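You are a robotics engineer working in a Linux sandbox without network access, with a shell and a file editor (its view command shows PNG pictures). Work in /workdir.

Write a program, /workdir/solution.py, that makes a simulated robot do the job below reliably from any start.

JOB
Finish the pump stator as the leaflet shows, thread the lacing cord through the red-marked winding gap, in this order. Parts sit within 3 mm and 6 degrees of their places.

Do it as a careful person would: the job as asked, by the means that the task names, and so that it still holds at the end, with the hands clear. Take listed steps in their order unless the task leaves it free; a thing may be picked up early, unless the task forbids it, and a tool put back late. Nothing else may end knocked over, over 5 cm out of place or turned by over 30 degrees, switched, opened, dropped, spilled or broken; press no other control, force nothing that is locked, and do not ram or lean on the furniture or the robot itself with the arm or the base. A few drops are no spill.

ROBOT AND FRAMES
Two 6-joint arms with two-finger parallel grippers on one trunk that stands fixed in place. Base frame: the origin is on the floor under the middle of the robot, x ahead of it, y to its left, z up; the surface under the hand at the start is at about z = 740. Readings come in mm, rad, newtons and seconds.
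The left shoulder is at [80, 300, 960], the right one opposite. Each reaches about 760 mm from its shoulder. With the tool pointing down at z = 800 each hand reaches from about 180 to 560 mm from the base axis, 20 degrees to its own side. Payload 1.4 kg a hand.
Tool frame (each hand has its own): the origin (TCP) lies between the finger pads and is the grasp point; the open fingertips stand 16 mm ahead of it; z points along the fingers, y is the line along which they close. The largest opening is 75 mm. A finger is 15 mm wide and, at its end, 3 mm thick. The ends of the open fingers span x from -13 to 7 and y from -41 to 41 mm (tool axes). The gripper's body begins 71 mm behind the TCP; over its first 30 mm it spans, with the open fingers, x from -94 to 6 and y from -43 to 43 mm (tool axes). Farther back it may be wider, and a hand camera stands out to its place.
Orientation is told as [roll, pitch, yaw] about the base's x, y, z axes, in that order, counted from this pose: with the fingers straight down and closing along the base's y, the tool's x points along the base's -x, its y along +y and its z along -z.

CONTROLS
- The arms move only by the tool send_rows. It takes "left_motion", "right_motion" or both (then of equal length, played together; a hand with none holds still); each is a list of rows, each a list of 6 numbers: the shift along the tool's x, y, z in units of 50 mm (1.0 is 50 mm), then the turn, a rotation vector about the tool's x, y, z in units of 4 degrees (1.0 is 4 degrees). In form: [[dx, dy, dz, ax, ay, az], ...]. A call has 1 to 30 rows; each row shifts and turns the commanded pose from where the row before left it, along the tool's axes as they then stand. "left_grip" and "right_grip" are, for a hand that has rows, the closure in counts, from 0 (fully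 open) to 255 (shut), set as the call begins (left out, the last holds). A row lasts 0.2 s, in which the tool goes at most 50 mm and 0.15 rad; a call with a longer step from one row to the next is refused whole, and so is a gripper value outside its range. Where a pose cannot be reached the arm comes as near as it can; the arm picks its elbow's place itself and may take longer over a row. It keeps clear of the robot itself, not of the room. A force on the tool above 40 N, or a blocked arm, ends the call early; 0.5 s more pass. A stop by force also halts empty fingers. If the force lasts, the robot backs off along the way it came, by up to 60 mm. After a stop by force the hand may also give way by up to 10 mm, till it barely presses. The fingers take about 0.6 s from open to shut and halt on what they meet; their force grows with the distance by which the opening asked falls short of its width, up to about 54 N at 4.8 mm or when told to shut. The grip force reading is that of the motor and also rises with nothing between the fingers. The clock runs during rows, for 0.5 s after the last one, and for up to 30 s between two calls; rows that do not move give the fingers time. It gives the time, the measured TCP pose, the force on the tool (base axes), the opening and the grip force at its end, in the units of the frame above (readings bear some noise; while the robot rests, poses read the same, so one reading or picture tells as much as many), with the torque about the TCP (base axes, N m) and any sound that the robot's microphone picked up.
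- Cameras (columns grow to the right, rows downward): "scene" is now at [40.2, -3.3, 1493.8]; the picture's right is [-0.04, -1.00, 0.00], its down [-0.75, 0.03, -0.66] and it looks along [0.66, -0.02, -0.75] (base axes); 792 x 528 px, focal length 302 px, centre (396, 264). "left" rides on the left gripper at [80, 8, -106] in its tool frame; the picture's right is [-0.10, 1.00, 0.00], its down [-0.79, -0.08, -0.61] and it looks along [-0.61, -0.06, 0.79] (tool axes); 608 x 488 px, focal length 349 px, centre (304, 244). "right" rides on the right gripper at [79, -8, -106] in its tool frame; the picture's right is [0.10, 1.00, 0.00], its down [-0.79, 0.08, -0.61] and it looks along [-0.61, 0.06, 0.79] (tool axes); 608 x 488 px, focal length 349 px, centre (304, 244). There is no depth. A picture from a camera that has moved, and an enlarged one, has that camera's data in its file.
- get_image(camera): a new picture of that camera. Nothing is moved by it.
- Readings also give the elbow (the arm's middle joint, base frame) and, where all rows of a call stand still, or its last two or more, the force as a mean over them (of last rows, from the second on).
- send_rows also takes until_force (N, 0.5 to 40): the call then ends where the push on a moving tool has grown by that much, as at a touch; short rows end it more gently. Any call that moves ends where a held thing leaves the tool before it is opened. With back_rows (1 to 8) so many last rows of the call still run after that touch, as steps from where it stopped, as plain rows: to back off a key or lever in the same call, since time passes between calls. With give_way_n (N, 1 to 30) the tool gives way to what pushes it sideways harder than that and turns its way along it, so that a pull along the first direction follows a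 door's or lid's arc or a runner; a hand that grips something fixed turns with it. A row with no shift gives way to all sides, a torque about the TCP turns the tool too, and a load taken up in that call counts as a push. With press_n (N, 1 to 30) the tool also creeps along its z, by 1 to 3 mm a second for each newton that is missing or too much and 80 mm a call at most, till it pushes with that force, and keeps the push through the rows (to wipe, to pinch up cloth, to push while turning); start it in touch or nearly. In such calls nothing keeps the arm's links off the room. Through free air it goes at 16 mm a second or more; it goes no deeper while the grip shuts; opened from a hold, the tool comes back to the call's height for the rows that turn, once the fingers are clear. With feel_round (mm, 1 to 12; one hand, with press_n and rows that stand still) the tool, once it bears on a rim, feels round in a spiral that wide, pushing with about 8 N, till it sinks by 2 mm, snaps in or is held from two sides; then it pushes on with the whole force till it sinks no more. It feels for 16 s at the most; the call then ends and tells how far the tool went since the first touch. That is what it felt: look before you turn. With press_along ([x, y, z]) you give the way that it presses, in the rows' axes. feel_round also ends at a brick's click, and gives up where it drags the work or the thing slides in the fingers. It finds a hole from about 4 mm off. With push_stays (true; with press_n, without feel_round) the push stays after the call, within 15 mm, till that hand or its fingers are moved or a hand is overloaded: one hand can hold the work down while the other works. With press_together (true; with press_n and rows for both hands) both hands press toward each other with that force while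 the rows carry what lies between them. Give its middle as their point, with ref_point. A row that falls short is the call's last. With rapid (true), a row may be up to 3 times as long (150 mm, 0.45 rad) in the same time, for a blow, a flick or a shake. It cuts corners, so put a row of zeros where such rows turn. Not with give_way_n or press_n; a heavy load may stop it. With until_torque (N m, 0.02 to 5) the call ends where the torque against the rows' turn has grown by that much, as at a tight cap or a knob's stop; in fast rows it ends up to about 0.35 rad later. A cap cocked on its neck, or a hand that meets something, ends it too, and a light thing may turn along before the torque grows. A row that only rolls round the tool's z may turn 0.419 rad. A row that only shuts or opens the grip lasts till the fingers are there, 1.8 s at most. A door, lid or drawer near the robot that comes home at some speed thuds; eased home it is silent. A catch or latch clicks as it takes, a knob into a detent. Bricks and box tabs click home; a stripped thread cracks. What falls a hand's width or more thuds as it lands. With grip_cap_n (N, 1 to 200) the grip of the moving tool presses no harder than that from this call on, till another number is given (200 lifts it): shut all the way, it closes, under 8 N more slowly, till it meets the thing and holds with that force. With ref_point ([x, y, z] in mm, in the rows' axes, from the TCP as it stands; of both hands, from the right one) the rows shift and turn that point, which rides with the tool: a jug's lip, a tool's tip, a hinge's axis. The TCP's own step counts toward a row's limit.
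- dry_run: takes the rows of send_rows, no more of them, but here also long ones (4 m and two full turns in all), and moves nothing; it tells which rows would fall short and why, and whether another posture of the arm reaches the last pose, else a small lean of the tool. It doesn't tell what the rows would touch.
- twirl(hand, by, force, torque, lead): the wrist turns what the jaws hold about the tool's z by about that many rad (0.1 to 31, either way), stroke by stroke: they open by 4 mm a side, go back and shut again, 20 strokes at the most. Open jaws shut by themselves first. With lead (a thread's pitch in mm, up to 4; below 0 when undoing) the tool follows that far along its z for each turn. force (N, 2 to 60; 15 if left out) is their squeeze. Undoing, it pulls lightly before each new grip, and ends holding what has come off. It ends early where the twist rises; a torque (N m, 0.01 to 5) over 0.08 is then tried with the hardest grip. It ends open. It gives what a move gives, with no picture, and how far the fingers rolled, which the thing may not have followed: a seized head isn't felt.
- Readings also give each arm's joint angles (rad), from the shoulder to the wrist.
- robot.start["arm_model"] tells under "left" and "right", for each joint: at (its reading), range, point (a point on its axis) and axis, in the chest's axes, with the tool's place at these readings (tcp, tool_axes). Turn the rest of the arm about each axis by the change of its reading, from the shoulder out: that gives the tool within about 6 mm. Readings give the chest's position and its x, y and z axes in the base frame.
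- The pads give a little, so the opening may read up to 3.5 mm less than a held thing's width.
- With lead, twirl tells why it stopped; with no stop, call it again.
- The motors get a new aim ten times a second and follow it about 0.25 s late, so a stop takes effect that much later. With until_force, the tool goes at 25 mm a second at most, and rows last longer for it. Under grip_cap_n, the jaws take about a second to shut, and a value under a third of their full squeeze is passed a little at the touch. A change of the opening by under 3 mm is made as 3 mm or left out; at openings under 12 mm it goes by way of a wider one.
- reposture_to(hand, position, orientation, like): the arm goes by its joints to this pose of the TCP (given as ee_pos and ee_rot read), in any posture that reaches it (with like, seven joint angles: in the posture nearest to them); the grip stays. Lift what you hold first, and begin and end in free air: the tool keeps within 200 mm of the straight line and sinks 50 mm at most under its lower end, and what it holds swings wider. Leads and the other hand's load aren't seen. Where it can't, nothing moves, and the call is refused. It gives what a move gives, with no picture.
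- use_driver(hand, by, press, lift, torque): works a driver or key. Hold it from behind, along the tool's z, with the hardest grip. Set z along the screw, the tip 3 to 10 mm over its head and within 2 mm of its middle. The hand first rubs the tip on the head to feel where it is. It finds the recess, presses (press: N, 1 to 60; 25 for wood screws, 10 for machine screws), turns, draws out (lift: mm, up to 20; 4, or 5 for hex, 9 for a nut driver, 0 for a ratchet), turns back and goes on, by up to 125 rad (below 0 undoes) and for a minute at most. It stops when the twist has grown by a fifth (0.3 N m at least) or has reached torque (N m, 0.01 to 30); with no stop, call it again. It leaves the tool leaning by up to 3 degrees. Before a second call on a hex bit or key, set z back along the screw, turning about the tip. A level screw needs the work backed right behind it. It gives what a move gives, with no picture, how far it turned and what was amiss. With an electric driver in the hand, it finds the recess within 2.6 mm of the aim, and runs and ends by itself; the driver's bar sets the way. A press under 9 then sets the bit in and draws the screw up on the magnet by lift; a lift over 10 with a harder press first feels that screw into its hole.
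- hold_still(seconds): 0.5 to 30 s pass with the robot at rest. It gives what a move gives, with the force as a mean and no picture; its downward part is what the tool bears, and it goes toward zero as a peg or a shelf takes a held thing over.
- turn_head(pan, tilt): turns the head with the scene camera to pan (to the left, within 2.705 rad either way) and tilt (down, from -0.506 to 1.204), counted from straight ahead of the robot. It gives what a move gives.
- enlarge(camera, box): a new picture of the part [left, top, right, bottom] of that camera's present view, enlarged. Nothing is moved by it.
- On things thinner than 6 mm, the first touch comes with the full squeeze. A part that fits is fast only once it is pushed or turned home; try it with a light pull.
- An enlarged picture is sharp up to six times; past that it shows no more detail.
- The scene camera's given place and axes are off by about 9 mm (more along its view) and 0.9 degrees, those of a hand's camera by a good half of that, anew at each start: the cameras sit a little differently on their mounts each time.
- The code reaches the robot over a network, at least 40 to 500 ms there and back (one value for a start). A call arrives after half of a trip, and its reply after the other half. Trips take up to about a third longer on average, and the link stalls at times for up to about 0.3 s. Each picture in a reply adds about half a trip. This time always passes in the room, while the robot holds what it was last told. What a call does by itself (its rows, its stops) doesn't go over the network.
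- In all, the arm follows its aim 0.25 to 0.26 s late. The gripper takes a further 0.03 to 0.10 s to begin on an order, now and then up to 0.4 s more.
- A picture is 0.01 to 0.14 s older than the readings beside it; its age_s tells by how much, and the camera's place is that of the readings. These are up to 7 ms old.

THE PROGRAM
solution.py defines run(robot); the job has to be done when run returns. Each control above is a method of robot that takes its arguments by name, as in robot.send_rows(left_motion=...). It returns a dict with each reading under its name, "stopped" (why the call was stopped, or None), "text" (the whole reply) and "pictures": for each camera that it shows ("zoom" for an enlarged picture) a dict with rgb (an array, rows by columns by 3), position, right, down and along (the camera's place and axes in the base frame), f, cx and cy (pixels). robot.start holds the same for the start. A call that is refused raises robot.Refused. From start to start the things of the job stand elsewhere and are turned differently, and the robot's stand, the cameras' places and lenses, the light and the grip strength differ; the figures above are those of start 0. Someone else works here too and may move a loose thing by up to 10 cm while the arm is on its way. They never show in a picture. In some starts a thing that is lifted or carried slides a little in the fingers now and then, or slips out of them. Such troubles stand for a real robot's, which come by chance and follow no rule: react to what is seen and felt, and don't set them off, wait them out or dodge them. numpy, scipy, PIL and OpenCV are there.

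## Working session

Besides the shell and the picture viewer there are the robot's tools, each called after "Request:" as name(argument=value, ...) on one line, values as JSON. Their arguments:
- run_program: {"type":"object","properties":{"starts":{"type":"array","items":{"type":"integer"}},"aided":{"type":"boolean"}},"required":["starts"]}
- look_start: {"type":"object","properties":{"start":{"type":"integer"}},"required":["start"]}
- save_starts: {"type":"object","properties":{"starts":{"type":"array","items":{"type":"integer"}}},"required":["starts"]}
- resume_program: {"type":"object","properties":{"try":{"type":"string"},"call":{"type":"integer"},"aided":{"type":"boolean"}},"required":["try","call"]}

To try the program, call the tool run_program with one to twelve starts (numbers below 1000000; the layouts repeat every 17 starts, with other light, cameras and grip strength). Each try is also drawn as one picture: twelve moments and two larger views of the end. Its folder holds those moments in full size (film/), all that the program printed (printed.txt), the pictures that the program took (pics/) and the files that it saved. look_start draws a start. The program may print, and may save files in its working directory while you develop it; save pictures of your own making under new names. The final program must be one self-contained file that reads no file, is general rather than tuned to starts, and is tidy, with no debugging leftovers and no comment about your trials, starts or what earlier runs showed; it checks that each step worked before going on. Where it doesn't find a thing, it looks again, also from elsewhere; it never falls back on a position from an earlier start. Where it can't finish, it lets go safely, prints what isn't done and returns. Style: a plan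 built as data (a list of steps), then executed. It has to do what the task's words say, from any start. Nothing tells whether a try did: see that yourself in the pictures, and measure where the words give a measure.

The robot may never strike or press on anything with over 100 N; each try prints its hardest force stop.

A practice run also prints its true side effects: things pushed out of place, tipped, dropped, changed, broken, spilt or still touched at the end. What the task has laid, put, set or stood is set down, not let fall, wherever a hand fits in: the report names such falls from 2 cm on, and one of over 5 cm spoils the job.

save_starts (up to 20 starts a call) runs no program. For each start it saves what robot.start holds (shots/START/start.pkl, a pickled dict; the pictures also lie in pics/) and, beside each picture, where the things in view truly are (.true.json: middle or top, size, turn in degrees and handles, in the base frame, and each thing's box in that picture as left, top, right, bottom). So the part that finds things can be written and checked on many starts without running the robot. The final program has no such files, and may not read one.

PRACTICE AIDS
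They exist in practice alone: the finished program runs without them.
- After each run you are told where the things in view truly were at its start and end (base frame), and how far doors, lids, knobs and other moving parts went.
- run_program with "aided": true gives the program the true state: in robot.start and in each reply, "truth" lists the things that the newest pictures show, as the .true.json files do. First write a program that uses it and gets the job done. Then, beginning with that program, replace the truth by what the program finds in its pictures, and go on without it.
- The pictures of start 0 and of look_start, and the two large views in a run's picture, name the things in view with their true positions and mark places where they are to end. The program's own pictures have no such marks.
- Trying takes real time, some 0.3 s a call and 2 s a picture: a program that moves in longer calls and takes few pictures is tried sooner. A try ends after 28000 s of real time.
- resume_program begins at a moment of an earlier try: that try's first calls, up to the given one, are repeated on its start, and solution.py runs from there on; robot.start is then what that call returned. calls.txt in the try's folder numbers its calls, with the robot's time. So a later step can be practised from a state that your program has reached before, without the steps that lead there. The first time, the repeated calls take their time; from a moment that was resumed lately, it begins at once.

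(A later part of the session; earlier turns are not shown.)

```bash
cd /workdir/dev; ls; cat drive.json; cat hands.py
```

```text
__pycache__
arm.py
ba.py
bak
bench.py
body.py
build.py
calfit.py
calmodel.py
dbg.py
devlog.py
drive.json
drive.py
e1.py
e10.py
e11.py
e12.py
e2.py
e3.py
e4.py
e5.py
e6.py
e7.py
e8.py
e9.py
ed.py
eyes.py
fake.py
feas.py
feas2.py
fing.py
geom.py
grips.py
hands.py
header.txt
job.py
kin.py
lace.py
mo.py
off.py
old_grips.py
old_work.py
ov.py
py
reach.py
resid.py
shapes.py
sheet.py
taps.py
vision.py
work.py
xl.py
{"all": {"limit": 1500, "skip": [5, 6, 7, 8, 9, 10, 11, 12, 13, 14, 15, 16], "stop": 18, "after": "p=job.parts[-1]\nfor k in range(3):\n  w=job.way_out(p)\n  if w is None or p.centre[0]>-42: break\n  job.sweep_out(p,w); job.find(p)"}}from grips import *

# ---------------------------------------------------------------- taking hold of parts


class Hands(Planner):
    DRIFT = np.diag(spread(0.8, 0.4) ** 2)
    SNUG = np.r_[1.2, 0.4, 1.2, np.radians([1, 2, 1])]
    SLID = np.r_[5, 0.4, 5, np.radians([1.5, 10, 1.5])]

    def settle(self, arm, goal, tolerance, tries=5):
        """Bring the tool to the goal by its readings, but no deeper than what it bears on."""
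        moving = arm.glide(goal)
        for _ in range(tries):
            miss = twist_to(arm.tool, goal)[:3]
            log("  settle", miss, arm.force)
            miss[2] *= miss[2] > 0 or arm.force[2] < 3.5
            if not moving or np.linalg.norm(miss * (1, 1, 0.7)) < tolerance:
                break
            moving = arm.glide(shift(0.8 * miss) @ arm.aim)

    def lead(self, arm, carried, goal, way, step, force=3.5, steer=0.6):
        """Advance a pose that rides on the tool along this way to the goal; False if it bears on something first."""
        lag = max(arm.lag @ way, 0)
        for _ in range(30):
            here = arm.tool @ carried
            miss = twist_to(here, goal)
            ahead = miss[:3] @ way
            log("  lead", ahead, miss[:3] - ahead * way, "lag", arm.lag, arm.force)
            if ahead < 1.2:
                return True
            if -arm.force @ way > force or arm.lag @ way > lag + 12:
                break
            advance = min(ahead, max(ahead / 2, 2.5), step) * way + steer * (miss[:3] - ahead * way)
            turning = steer * miss[3:] * (np.linalg.norm(miss[3:]) > np.radians(1))
            if not arm.glide(nudged(here, np.r_[advance, turning]) @ inv(here) @ arm.aim, pause=2):
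                break
        return False

    def exposed(self, part):
        """Points along a part that are not sunk in a rack, the stator or a hand."""
        points = apply(part.T, part.spine(0, part.LENGTH))
        covered = self.solid_for(None, HERE, part)(points)
        return points if covered.all() else points[~covered]

    def look_at(self, arm, part, doubt, tries, wider=None):
        """Find a part in a hand's own picture, as that arm's readings place it; a poor fit is tried again with the wider doubt."""
        stray = np.sqrt(np.diag(doubt)[:3].max())
        view = self.screen(self.photo(arm, part.centre, part.LENGTH + 25 + 5 * stray), part)
        fit = locate(part, [view], part.T, doubt, tries)
        if fit.share < 0.7 and wider is not None:
            other = locate(part, [view], part.T, wider, 8)
            log("  wide", fit.share, "->", other.share, other.count, twist_to(part.T, other.T))
            fit = other if other.share > max(fit.share + 0.15, 0.75) else fit
        log("look", arm.name, part.NAME, fit.share, fit.count, twist_to(part.T, fit.T),
            np.sqrt(np.diag(fit.covariance))[:3] if fit.count else None, view=view, items=[(part, fit.T)])
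        return fit if fit.count >= 15 else Fit(part.T)

    def lookout(self, arm, part, tool, again):
        """A posture near this hold from which the part is seen from another side."""
        near = arm.joints_for(tool @ shift(-Z * self.BACK_OFF)) + self.chance.normal(0, 0.4 * again, 6)
        unwanted = np.array([unit(part.centre - (tool @ arm.mount)[:3, 3]), part.T[:3, 2]])
        others = [arm.partner.joints] if arm.partner.held else []
        alike = 0.8 if part.racked or others else 0.4

        def cost(sights, postures):
            return np.abs(postures - near) @ (2, 2, 1, 1, 1, 0.5) + 10 * np.maximum(np.abs(sights @ unwanted.T) - alike, 0).sum(1)

        try:
            return self.vantage(arm, self.exposed(part), part, cost, (0 if others else 15, 70), (170, 240), others)
        except Unreachable:
            return arm.joints_for(tool @ shift(-Z * self.BACK_OFF))

    def make_out(self, arm, part, hold, doubt, opening, demands=(0.72, 0.62, 0.52, 0.45)):
        """Look at a part from one place after another till the best fit meets the demand; gives it with its sight line, or None."""
        sightings = []
        for again, demand in enumerate(demands):
            self.travel(arm, self.lookout(arm, part, part.T @ hold.T, again > 0), opening)
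            fit = self.look_at(arm, part, np.diag(doubt ** 2) * (3 if again else 1), 24 if again else 8)
            sightings.append((fit, np.r_[unit(part.centre - arm.camera[:3, 3]), 0, 0, 0]))
            best = max(sightings, key=lambda sighting: sighting[0].share)
            if best[0].share > demand:
                return best
        return None

    def close_in(self, arm, part, hold, doubt):
        """Steer a hand to just short of its hold on a part, by its own pictures."""
        sighting = self.make_out(arm, part, hold, doubt, hold.opening)
        if not sighting:
            raise Trouble(f"the {part.NAME} is not to be seen in the other hand") if arm.partner.held else Lost(part)
        fit, sight = sighting
        if part.racked and not arm.partner.held:
            family = next(family for family in self.racks if isinstance(part, family))
            self.move_rack(family, apply(fit.T, part.middle) - part.centre, part)
        part.T, doubt = fit.T, fit.covariance + 3 * self.DRIFT
        self.travel(arm, arm.joints_for(part.T @ hold.T @ shift(-Z * self.BACK_OFF)))
        self.settle(arm, part.T @ hold.T @ shift(-Z * 14), 2.5)
        fit = self.look_at(arm, part, doubt, 3, doubt + np.outer(sight, sight) * 6 ** 2)
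        if fit.share > 0.4:
            part.T = fit.T

    def grasp(self, arm, part, hold, doubt):
        self.close_in(arm, part, hold, doubt)
        self.settle(arm, part.T @ hold.T, 1.2)
        astray = twist_to(HERE, inv(part.T @ hold.T) @ arm.tool)
        shut = any(arm.rest(5 if hold.force > 8 else 14, opening=0, grip_cap_n=hold.force) for _ in range(2))
        log("closed", arm.opening, astray, arm.force)
        if not shut or not -3.5 < arm.opening - hold.width < 2 or arm.opening < min(hold.width - 2, 0.7):
            self.back_off(arm, hold.opening)
            raise Trouble(f"the fingers missed the {part.NAME}")
        arm.keep(part, Hold(hold.T @ nudged(HERE, astray * (1, 0, 1, 0, 1, 0)), hold.width))

    def back_off(self, arm, opening):
        arm.held = None
        arm.rest(4, opening=opening)
        arm.glide(arm.aim @ shift(-Z * (self.BACK_OFF + 10)))

    def move_rack(self, family, way, without):
        """Where one part of a rack proves to stand elsewhere, so does the rest of that rack."""
        way = way * (1, 1, 0)
        self.racks[family] = [(middle + way, half) for middle, half in self.racks[family]]
        for part in self.standing([without]):
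            if isinstance(part, family) and part.racked and not part.seated:
                part.T = shift(way) @ part.T

    def slack(self, arm, doubt):
        """The covariance of the held part's pose for this doubt in the tool's frame."""
        lever = leverage(arm.tool, (arm.tool @ arm.in_hand)[:3, 3])
        return lever @ np.diag(doubt ** 2) @ lever.T

    def fit_held(self, arm, view, may_have_slid=True):
        """Find the held part in its own hand's picture; a fit that is too poor has no covariance."""
        part, prior = arm.held, arm.tool @ arm.expected
        self.screen(view, part)
        fit = refine(part, [view], arm.tool @ arm.in_hand, self.slack(arm, self.SNUG), (8, 5, 3, 2), prior)
        if fit.share < 0.7 and may_have_slid:
            other = locate(part, [view], prior, self.slack(arm, self.SLID), 8, 2)
            log("  wide", other.share, other.count, twist_to(HERE, inv(prior) @ other.T))
            if other.share > max(fit.share + 0.25, 0.65) and other.count > 40:
                log("SLID")
                fit = other
                arm.keep(part, Hold(inv(fit.T) @ arm.tool, arm.hold.width))
        log("held", part.NAME, fit.share, fit.count, twist_to(HERE, inv(prior) @ fit.T), view=view, items=[(part, fit.T)])
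        if fit.share < 0.3:
            return Fit(part.T)
        arm.in_hand, part.T = inv(arm.tool) @ fit.T, fit.T
        return fit

    def inspect(self, arm):
        """See how the held part sits in the fingers."""
        arm.held.T = arm.tool @ arm.in_hand
        return self.fit_held(arm, self.photo(arm, arm.held.centre, arm.held.LENGTH + 40))

    def pick(self, chain):
        """Take a part up; where it doesn't show in the fingers, its place has to be empty."""
        (arm, hold), part = chain.links[0], chain.part
        doubt = np.r_[7, 7, 3.2, np.radians([2, 2, 2])] if part.racked else spread(3.5, 2)
        part.T = part.home = chain.start
        self.grasp(arm, part, hold, doubt)
        part.home, part.seated = part.T, False
        arm.glide(shift(Z * 40) @ arm.aim, 6)
        if self.inspect(arm).share < (0.6 if hold.width < 2 else 0.3):
            part.T = part.home
            if self.make_out(arm, part, hold, doubt, None, (0.72,)):
                arm.held = None
                raise Trouble(f"the fingers missed the {part.NAME}")
            part.T = arm.tool @ arm.in_hand

    def hand_over(self, chain):
        (giver, given), (taker, taken) = chain.links[:2]
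        part = giver.held
        self.travel(giver, giver.joints_for(self.meeting(giver, given, taken)))
        self.inspect(giver)
        if giver.hold is given:
            checkpoint(self, "meeting")
            self.grasp(taker, part, taken, spread(4, 2))
            self.back_off(giver, given.opening)
            self.inspect(taker)

    def sight_rests(self, view, trusted):
        """Make a hand camera's picture agree with the bodkin's rests, if it shows them; a trusted one tells where they are."""
        boxes = self.racks[Separator][-3:]
        origin, stray = shift(boxes[1][0]), 7 if trusted else 4
        rests = Rests([(middle - origin[:3, 3], half) for middle, half in boxes])
        view.screens = [lambda points: np.any([(np.abs(points - middle) < half - 0.3).all(1) for middle, half in self.boxes], 0)]
        fit = locate(rests, [view], origin, np.r_[stray, stray, 3, np.radians([0.5, 0.5, 1])], 12, 5)
        log("rests", fit.share, fit.count, twist_to(origin, fit.T), view=view, items=[(rests, fit.T)])
        if fit.share > 0.55 and fit.count > 60:
            way = twist_to(origin, fit.T)[:3] * (trusted, trusted, 0)
            self.move_rack(Separator, way, None)
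            view.T = shift(way) @ origin @ inv(fit.T) @ view.T

    def hovering(self, part, T):
        """The gap between a part at this pose and what it would rest on."""
        return self.gap(np.insert(apply(T, part.spots), 3, 0, 1), [part])

    def set_down(self, arm, tools):
        """Lower the held part onto the bench under the roomiest of these tool poses, and let go."""
        part = arm.held
        tools = [shift(Z * (BENCH + 15 - min(apply(T @ arm.in_hand, part.spots)[:, 2].min(), T[2, 3] - 16))) @ T for T in tools]
        tool = max(tools, key=lambda T: min(arm.spare(T), self.clearance(arm, arm.joints_for(T))))
        self.travel(arm, arm.joints_for(tool))
        self.lead(arm, HERE, shift(-Z * 25) @ tool, -Z, 4)
        part.T, part.lost = arm.tool @ arm.in_hand, True
        self.back_off(arm, arm.hold.opening)

    def put_away(self, arm):
        """Lay the held part on a free spot of the bench; one that bears on something is let go where it is."""
        if self.hovering(arm.held, arm.tool @ arm.in_hand) > 1:
            spots = itertools.product((-140, -180, -220), (0, 60, -60, 120, -120), (0, 40, -40))
            self.set_down(arm, [shift(x, y, 0) @ tool_axes(heading, 35) for x, y, heading in spots])
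        else:
            self.back_off(arm, arm.hold.opening)

    def refit_lying(self, part, view, T, camera, doubt):
        """Fit a lying part, which another camera saw at T, trying all resting poses that look the same from there."""
        centre, axis = apply(T, part.middle), T[:3, 2]
        sight = unit(centre - camera[:3, 3])
        hinge = unit(np.cross(sight, axis))
        poses = [shift(centre + sight * depth) @ headed(turn(hinge, angle)[:3, :3] @ axis) @ inv(headed(axis)) @ shift(-centre) @ T
                 for depth in np.arange(-15, 16, 3.0) for angle in range(-32, 33, 4)]
        covariance = np.diag(doubt ** 2)
        covariance[:3, :3] += np.outer(sight, sight) * 6 ** 2
        covariance[3:, 3:] += np.outer(hinge, hinge) * np.radians(10) ** 2
        lever = leverage(shift(centre), T[:3, 3])
        resting = [each for each in poses if abs(self.hovering(part, each)) < 1.9]
        return best_fit(part, [view], resting, 2.5 * doubt[0], T, lever @ covariance @ lever.T)

    def weigh(self, part, view, guesses, camera, doubt, demand):
        """The best of these rated poses, which that camera gave, after a fit to another picture that meets the demand."""
        fits = [(merit, self.refit_lying(part, view, T, camera, doubt)) for merit, T in guesses]
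        rated = [(merit + fit.merit + part.favour(view, fit.T), fit.T) for merit, fit in fits if fit.share > demand and fit.count > 20]
        rated = sorted(rated, key=lambda guess: -guess[0])[:4]
        log("study", [(round(m, 2), round(f.merit, 2), round(f.share, 2), apply(f.T, part.middle).round(1), f.T[2, :3].round(2)) for m, f in fits],
            view=view, items=[(part, rated[0][1])] if rated else [])
        if not rated:
            raise Lost(part)
        return rated

    def study(self, part, camera, strayed):
        """Find out from two sides how a lying part lies; that camera has told roughly where. One that has strayed must show clearly."""
        arm = min(self.arms, key=lambda arm: np.linalg.norm(arm.linkage.root[:3, 3] - part.centre))
        guesses, doubt = [(0, part.T @ S) for S in part.LOOKALIKES], spread(3, 3)
        for elevations, trusted in (((65, 85), True), ((25, 40), False)):
            def cost(sights, postures):
                return np.abs(postures - arm.joints).max(1) + 5 * np.abs(sights @ part.T[:3, 2])

            self.travel(arm, self.vantage(arm, self.exposed(part), part, cost, elevations, (170, 240)))
            view = self.photo(arm, part.centre, part.LENGTH + 70)
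            self.sight_rests(view, trusted)
            guesses = self.weigh(part, self.screen(view, part), guesses, camera, doubt, 0.58 if strayed and trusted else 0.35)
            part.T, camera, doubt = guesses[0][1], view.T, spread(1.2, 1.2)
        for _ in range(3):
            part.T = shift(-Z * np.clip(self.hovering(part, part.T), -1.2, 1.2)) @ part.T
        return part.T

    def find(self, part):
        """Search the bench for a lying part; one that lies nowhere may still stand in its rack."""
        part.lost = True
        for T, camera in itertools.islice(self.sightings(part), 8):
            with contextlib.suppress(Lost, Unreachable):
                part.T = self.study(type(part)(T), camera, np.hypot(*(apply(T, part.middle) - part.centre)[:2]) > 60)
                part.lost = part.racked = part.seated = False
                log_truth(part.NAME)
                return
        if not part.racked:
            raise Lost(part)
        part.T, part.lost = part.home, False

    def way_out(self, part):
        """The level way into the open for a lying part, or None if nothing stands close beside it."""
        def gap(way, distance, rise):
            return self.hovering(part, shift(way * distance + Z * rise) @ part.T)

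        ways = unit(np.cross(Z, part.T[:3, 2])) * [[1], [-1]]
        if min(gap(way, distance, 2) for way in ways for distance in range(2, 23, 2)) > 0:
            return None
        return max(ways, key=lambda way: sum(gap(way, distance, 2 + distance / 4) for distance in range(2, 29, 2)))

    def carry_out(self, chain, way):
        """Lift a part that is hemmed in and put it down in the open."""
        arm, hold = chain.links[0]
        self.pick(chain)
        self.set_down(arm, [shift(way * distance) @ chain.start @ hold.T for distance in (25, 30, 35)])

    def feel_for_crack(self, arm, start, way):
        """Tap a fingertip on from this tool pose till it sinks into a crack, and leave it bearing lightly where it got deepest."""
        def tap(pressing):
            arm.glide(shift(Z * 24) @ pressing, pause=0)
            arm.glide(pressing, 5, 1)
            log("  tap", 0.0, twist_to(start, arm.tool)[:3], arm.force)
            return arm.tool[2, 3], pressing

        taps = [tap(shift(arm.lag * (1, 1, 0) - Z * 20) @ start)]
        for ahead in np.arange(0.5, 9, 0.5):
            taps.append(tap(shift(twist_to(arm.tool, shift(way * ahead) @ start)[:3] * (0.7, 0.7, 0)) @ arm.aim))
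            if abs(taps[-1][0] - taps[0][0]) > 2:
                break
        deepest = min(taps, key=lambda each: each[0])
        if deepest is not taps[-1]:
            tap(deepest[1])
        arm.glide(shift(-Z * (3 + arm.lag[2])) @ arm.aim)

    def sweep_out(self, part, way):
        """Set one finger down behind a part that no grip fits round, and draw it along this way."""
        options = []
        for side, tilt, along, height in itertools.product((-1, 1), (0, 15, 30, 45), range(-12, 13, 4), (1, 3, 5)):
            axes = headed(side * np.cross(way, Z)) @ tool_axes(0, tilt) @ shift(-Gripper.FRONT, 0, -Gripper.TIP)
            tool = shift(part.centre + part.T[:3, 2] * along + way * 7 + Z * height) @ axes
            for arm in self.arms:
                stroke = np.array([tool @ shift(-Z * self.BACK_OFF), tool, shift(way * 20) @ tool])
                spare = arm.spare(stroke).min()
                gap = min(self.room_at(arm, T, 24, part) for T in stroke) if spare > 6 else 0
                if gap > 0.5:
                    options.append((scarce(spare, 45, 60) + scarce(gap, 3, 2) + abs(along) / 2 + tilt / 15, len(options), arm, tool))
        if not options:
            raise Trouble(f"no finger reaches the {part.NAME}")
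        arm, tool = min(options)[2:]
        log("sweep", len(options), min(options)[0], arm.name, tool[:3, 2], tool[:3, 3] - part.centre)
        hold = Hold(inv(part.T) @ tool, 0, gape=24)
        self.close_in(arm, part, hold, spread(3.5, 2))
        start = part.T @ hold.T
        self.settle(arm, shift(Z * 6) @ start, 1.2)
        self.feel_for_crack(arm, start, way)
        log("swept from", view=self.photo(arm, part.centre, 100))
        self.lead(arm, HERE, shift(way * 20 + Z * 0.3) @ arm.tool, way, 2.5, 9)
        log("swept to", view=self.photo(arm, part.centre, 100))
        arm.glide(shift(Z * 45) @ arm.aim, 6)
        part.T, part.lost = shift(way * 10) @ part.T, True
```

```bash
cd /workdir/dev; diff bak/c12/hands.py hands.py; for f in geom vision shapes body arm bench eyes grips work lace job; do echo $f; diff bak/c12/$f.py $f.py; done; cat lace.py
```

```text
106c106
<         arm.rest(5 if hold.force > 8 else 14, opening=0, grip_cap_n=hold.force)
---
>         shut = any(arm.rest(5 if hold.force > 8 else 14, opening=0, grip_cap_n=hold.force) for _ in range(2))
108c108
<         if not -3.5 < arm.opening - hold.width < 2 or arm.opening < min(hold.width - 2, 0.7):
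---
>         if not shut or not -3.5 < arm.opening - hold.width < 2 or arm.opening < min(hold.width - 2, 0.7):
155c155
<         """Take a part up. The opening can't tell that a sheet is held, so where that doesn't show, its place has to be empty."""
---
>         """Take a part up; where it doesn't show in the fingers, its place has to be empty."""
162c162
<         if self.inspect(arm).share < 0.6 and hold.width < 2:
---
>         if self.inspect(arm).share < (0.6 if hold.width < 2 else 0.3):
285a286,303
>     def feel_for_crack(self, arm, start, way):
>         """Tap a fingertip on from this tool pose till it sinks into a crack, and leave it bearing lightly where it got deepest."""
>         def tap(pressing):
>             arm.glide(shift(Z * 24) @ pressing, pause=0)
>             arm.glide(pressing, 5, 1)
>             log("  tap", 0.0, twist_to(start, arm.tool)[:3], arm.force)
>             return arm.tool[2, 3], pressing
> 
>         taps = [tap(shift(arm.lag * (1, 1, 0) - Z * 20) @ start)]
>         for ahead in np.arange(0.5, 9, 0.5):
>             taps.append(tap(shift(twist_to(arm.tool, shift(way * ahead) @ start)[:3] * (0.7, 0.7, 0)) @ arm.aim))
>             if abs(taps[-1][0] - taps[0][0]) > 2:
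>                 break
>         deepest = min(taps, key=lambda each: each[0])
>         if deepest is not taps[-1]:
>             tap(deepest[1])
>         arm.glide(shift(-Z * (3 + arm.lag[2])) @ arm.aim)
> 
287c305
<         """Set one finger down behind a part that no grip fits round, and draw it along this way, bearing lightly."""
---
>         """Set one finger down behind a part that no grip fits round, and draw it along this way."""
306,317c324,326
<         self.lead(arm, HERE, shift(Z * 2) @ start, -Z, 3)
<         hanging = arm.lag[2]
<         self.lead(arm, HERE, shift(-Z * 12) @ start, -Z, 2, 2.5)
<         log("swept from", hanging, view=self.photo(arm, part.centre, 100))
<         sinking = True
<         for _ in range(40):
<             before = arm.tool[2, 3]
<             arm.glide(shift(way * 1.2 * (not sinking) + Z * (hanging - 2 - arm.lag[2])) @ arm.aim, pause=1)
<             sinking = before - arm.tool[2, 3] > 0.4
<             log("  sweep", twist_to(start, arm.tool)[:3], arm.lag, arm.force)
<             if twist_to(start, arm.tool)[:3] @ way > 20:
<                 break
---
>         self.feel_for_crack(arm, start, way)
>         log("swept from", view=self.photo(arm, part.centre, 100))
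>         self.lead(arm, HERE, shift(way * 20 + Z * 0.3) @ arm.tool, way, 2.5, 9)
geom
vision
shapes
271,275d270
<     @property
<     def width(self):
<         """Its width as it lies, flat or on edge."""
<         return 2 * self.HALF[int(abs(self.T[2, 0]) > 0.7)]
< 
body
arm
bench
eyes
grips
work
lace
job
from work import *

# ---------------------------------------------------------------- threading the cord


def bodkin_pose(tail, yaw, pitch):
    """The bodkin with its tail here, turned from the gap's line by yaw and its point raised by pitch."""
    return shift(tail) @ turn(Z, Stator.GAP + yaw) @ turn(Y, 90 + pitch) @ shift(-Z * Bodkin.LENGTH)


class Lacer(Fitter):
    PULL = 22.0
    PUSHER = shift(Gripper.BACK[1][-1], 0, Gripper.TIP) @ inv(tool_axes(0, 54))
    WIDE, NARROW = 18.0, 8.0

    def push_on(self, seat):
        """Close the fingers loosely round the cord, and push the bodkin in by its tail as far as the stack's rim lets them."""
        arm, part = seat.arm, seat.part
        start = shift(part.tail * (1, 1, 0) + 3 * seat.out + Z * 2) @ turn(Z, Stator.GAP + 180) @ inv(self.PUSHER)
        if apart(arm.tool, start)[0] > 25:
            self.travel(arm, arm.joints_for(shift(Z * 20 + seat.out * 12) @ start), 16)
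            self.sight_stator(self.photo(arm, part.tail, 150), 12)
        self.settle(arm, seat.over(start, 11), 2)
        self.lead(arm, HERE, start, -seat.out, 3, seat.FORCE)
        log("pinch", view=self.photo(arm.partner, part.tail, 120))
        arm.rest(4, opening=2.6)
        log("cord", arm.opening)
        goal = station(Stator.GAP, Stator.OUTSIDE - 3.5, 3) @ turn(Z, 180)
        self.lead(arm, self.PUSHER, goal, -seat.out, 4, seat.FORCE, 0.4)
        log("pushed", view=self.photo(arm.partner, part.centre, 120))
        arm.rest(4, opening=12)
        arm.glide(seat.over(arm.aim, 8), 5, 0)
        arm.glide(shift(Z * 35 + seat.out * 12) @ arm.aim, 8, 0)

    def bore_poses(self, seat):
        """The tool's poses in the bore, as near the gap as its fingers get when they are wide and when they are narrow."""
        arm = seat.arm
        for tilt in range(22, 48, 2):
            tools = [station(Stator.GAP, radius, -3) @ tool_axes(180, tilt) @ shift(-Gripper.FRONT, 0, -Gripper.TIP)
                     for radius in range(29, 8, -1)]
            poses = [next((tool for tool in tools if self.room_at(arm, tool, opening, seat.part) > gap), None)
                     for opening, gap in ((self.WIDE, 1.2), (self.NARROW, -1.0))]
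            if poses[0] is not None and arm.spare(poses[0]) > 8:
                log("bore", tilt, [apply(T, (7, 0, 16)) @ seat.out for T in poses], arm.spare(poses[0]))
                return poses
        raise Trouble("the bodkin's point can't be reached")

    def look_over(self, seat, tool):
        """From over the ring, find how far the bodkin still stands out of the gap; a point that is off its line is pushed back."""
        arm = seat.arm
        for _ in range(5):
            self.travel(arm, arm.joints_for(shift(Z * 55 + seat.out * 40) @ tool), self.WIDE)
            self.sight_stator(self.photo(arm, Z * 15 + seat.out * 25, 170), 12)
            self.examine(seat, [arm.partner] * 3)
            push = seat.remedy(seat.part)
            if not push:
                return seat.offset(seat.part.T)[0]
            self.nudge(seat, *push)
        raise Trouble("the bodkin's point stays off the gap's line")

    def take_point(self, seat, wide, narrow):
        """Grip the bodkin behind its taper, where it stands out into the bore."""
        arm, part = seat.arm, seat.part
        arm.glide(shift(Z * 52 + seat.out * 22) @ wide, pause=0)
        self.settle(arm, shift(Z * 3) @ wide @ shift(-Z * 18), 2.5)
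        self.sight_stator(self.photo(arm, Z * 15 + seat.out * 25, 150), 4)
        self.lead(arm, HERE, wide, wide[:3, 2], 4, seat.FORCE)
        arm.rest(3, opening=self.NARROW)
        arm.glide(narrow @ inv(arm.tool) @ arm.aim, 2)
        log("astride", twist_to(narrow, arm.tool), arm.force, view=self.photo(arm, part.centre, 100))
        arm.rest(4, opening=0)
        log("closed", arm.opening, twist_to(narrow, arm.tool), arm.force, view=self.photo(arm, part.centre, 100))
        if arm.opening < 1.2:
            arm.rest(3, opening=self.NARROW)
            arm.glide(shift(Z * 52 + seat.out * 22) @ wide, 8)
            return False
        part.T = shift(-Z * 5) @ seat.over(seat.T, seat.offset(part.T)[0])
        arm.keep(part, Hold(inv(part.T) @ arm.tool, arm.opening + 1.5))
        return True

    def change_ends(self, seat):
        """Bring the bodkin, let go in the gap, into the fingers by its point."""
        wide, narrow = self.bore_poses(seat)
        edge = apply(narrow, (Gripper.FRONT, 0, Gripper.TIP - 5)) @ seat.out
        tools = [seat.arm.tool, wide, shift(Z * 55 + seat.out * 40) @ wide]
        self.post(seat.arm, tools, apply(seat.T, seat.part.spine(*seat.part.SHOWN)), seat.part)
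        for attempt in range(6):
            self.push_on(seat)
            bite = edge - (Stator.OUTSIDE - Bodkin.LENGTH + self.look_over(seat, wide))
            log("bite", bite)
            checkpoint(self, "pushed")
            if bite > 11 - 2 * attempt:
                if self.take_point(seat, wide, narrow):
                    return
                self.look_over(seat, wide)
        raise Trouble("the fingers keep missing the bodkin's point")

    def pull(self, arm, goal):
        """Take the held bodkin to this pose, making up for what the arm trails by."""
        if not arm.held:
            raise Trouble("the bodkin has slipped from the fingers")
        if not arm.glide(shift(np.clip(arm.lag, -6, 6)) @ goal @ inv(arm.in_hand), 4.5, until_force=self.PULL):
            raise Trouble(f"the cord would not run: {arm.stopped}")
        arm.held.T = arm.tool @ arm.in_hand
        log("pulled", arm.held.tail, arm.force, arm.opening, view=self.photo(None, (arm.held.tail + (-50, -50, 0)) / 2, 260))
        log_truth("bodkin")

    def resting_way(self, arm):
        """The held bodkin's way down to a free spot, on the side away from the separators and past the gap if it can be."""
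        out, options = station(Stator.GAP)[:3, 0], []
        for angle, radius, yaw in itertools.product(range(150, 240, 10), range(110, 170, 10), range(-45, 76, 15)):
            tail = station(angle, radius, BENCH + 2)[:3, 3]
            way = np.array([bodkin_pose(tail + Z * height, yaw, pitch) for height, pitch in ((215, 20), (120, 14), (60, 8), (18, 4))])
            if arm.spare(way @ inv(arm.in_hand)).min() > 15:
                options.append((max(tail @ out, 45) + radius + abs(yaw) / 5, len(options), way))
        for _, _, way in sorted(options):
            if all(self.clearance(arm, joints) > 12 for joints in arm.joints_for(way @ inv(arm.in_hand))):
                return way
        raise Trouble("there is no place to lay the bodkin")

    def draw_out(self, seat):
        """Take the bodkin by its point and draw it into the bore, raising the point as the tail comes clear of the ring."""
        if not seat.part.seated:
            self.fit(seat)
        if not seat.arm.held:
            self.change_ends(seat)
        self.park(seat.arm.partner)
        for radius, height, pitch in ((58, 6, 5), (44, 8, 14), (26, 9, 24)):
            if seat.part.tail @ seat.out > radius:
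                self.pull(seat.arm, bodkin_pose(seat.out * radius + Z * height, 0, pitch))
        if seat.part.tail @ seat.out > Stator.BORE - 5:
            raise Trouble("the bodkin sticks in the gap")
        seat.part.seated = False

    def draw_through(self, seat):
        """Lift the bodkin out of the bore, and on till the cord's slack has come through the gap."""
        arm = seat.arm
        tops = [bodkin_pose(seat.out * radius + Z * 200, 0, pitch) for radius in (70, 35) for pitch in (30, 20, 40)]
        if seat.part.tail[2] < 40:
            self.pull(arm, bodkin_pose(seat.out * 26 + Z * 50, 0, 26))
        self.pull(arm, max(tops, key=lambda top: min(arm.spare(top @ inv(arm.in_hand)), 30)))
        checkpoint(self, "drawn")

    def lay_down(self, seat):
        arm = seat.arm
        if arm.held:
            for goal in self.resting_way(arm):
                self.pull(arm, goal)
            self.lead(arm, arm.in_hand, shift(-Z * 26) @ goal, -Z, 3)
            seat.part.T = shift(-Z * 18) @ goal
            self.back_off(arm, 20)
```

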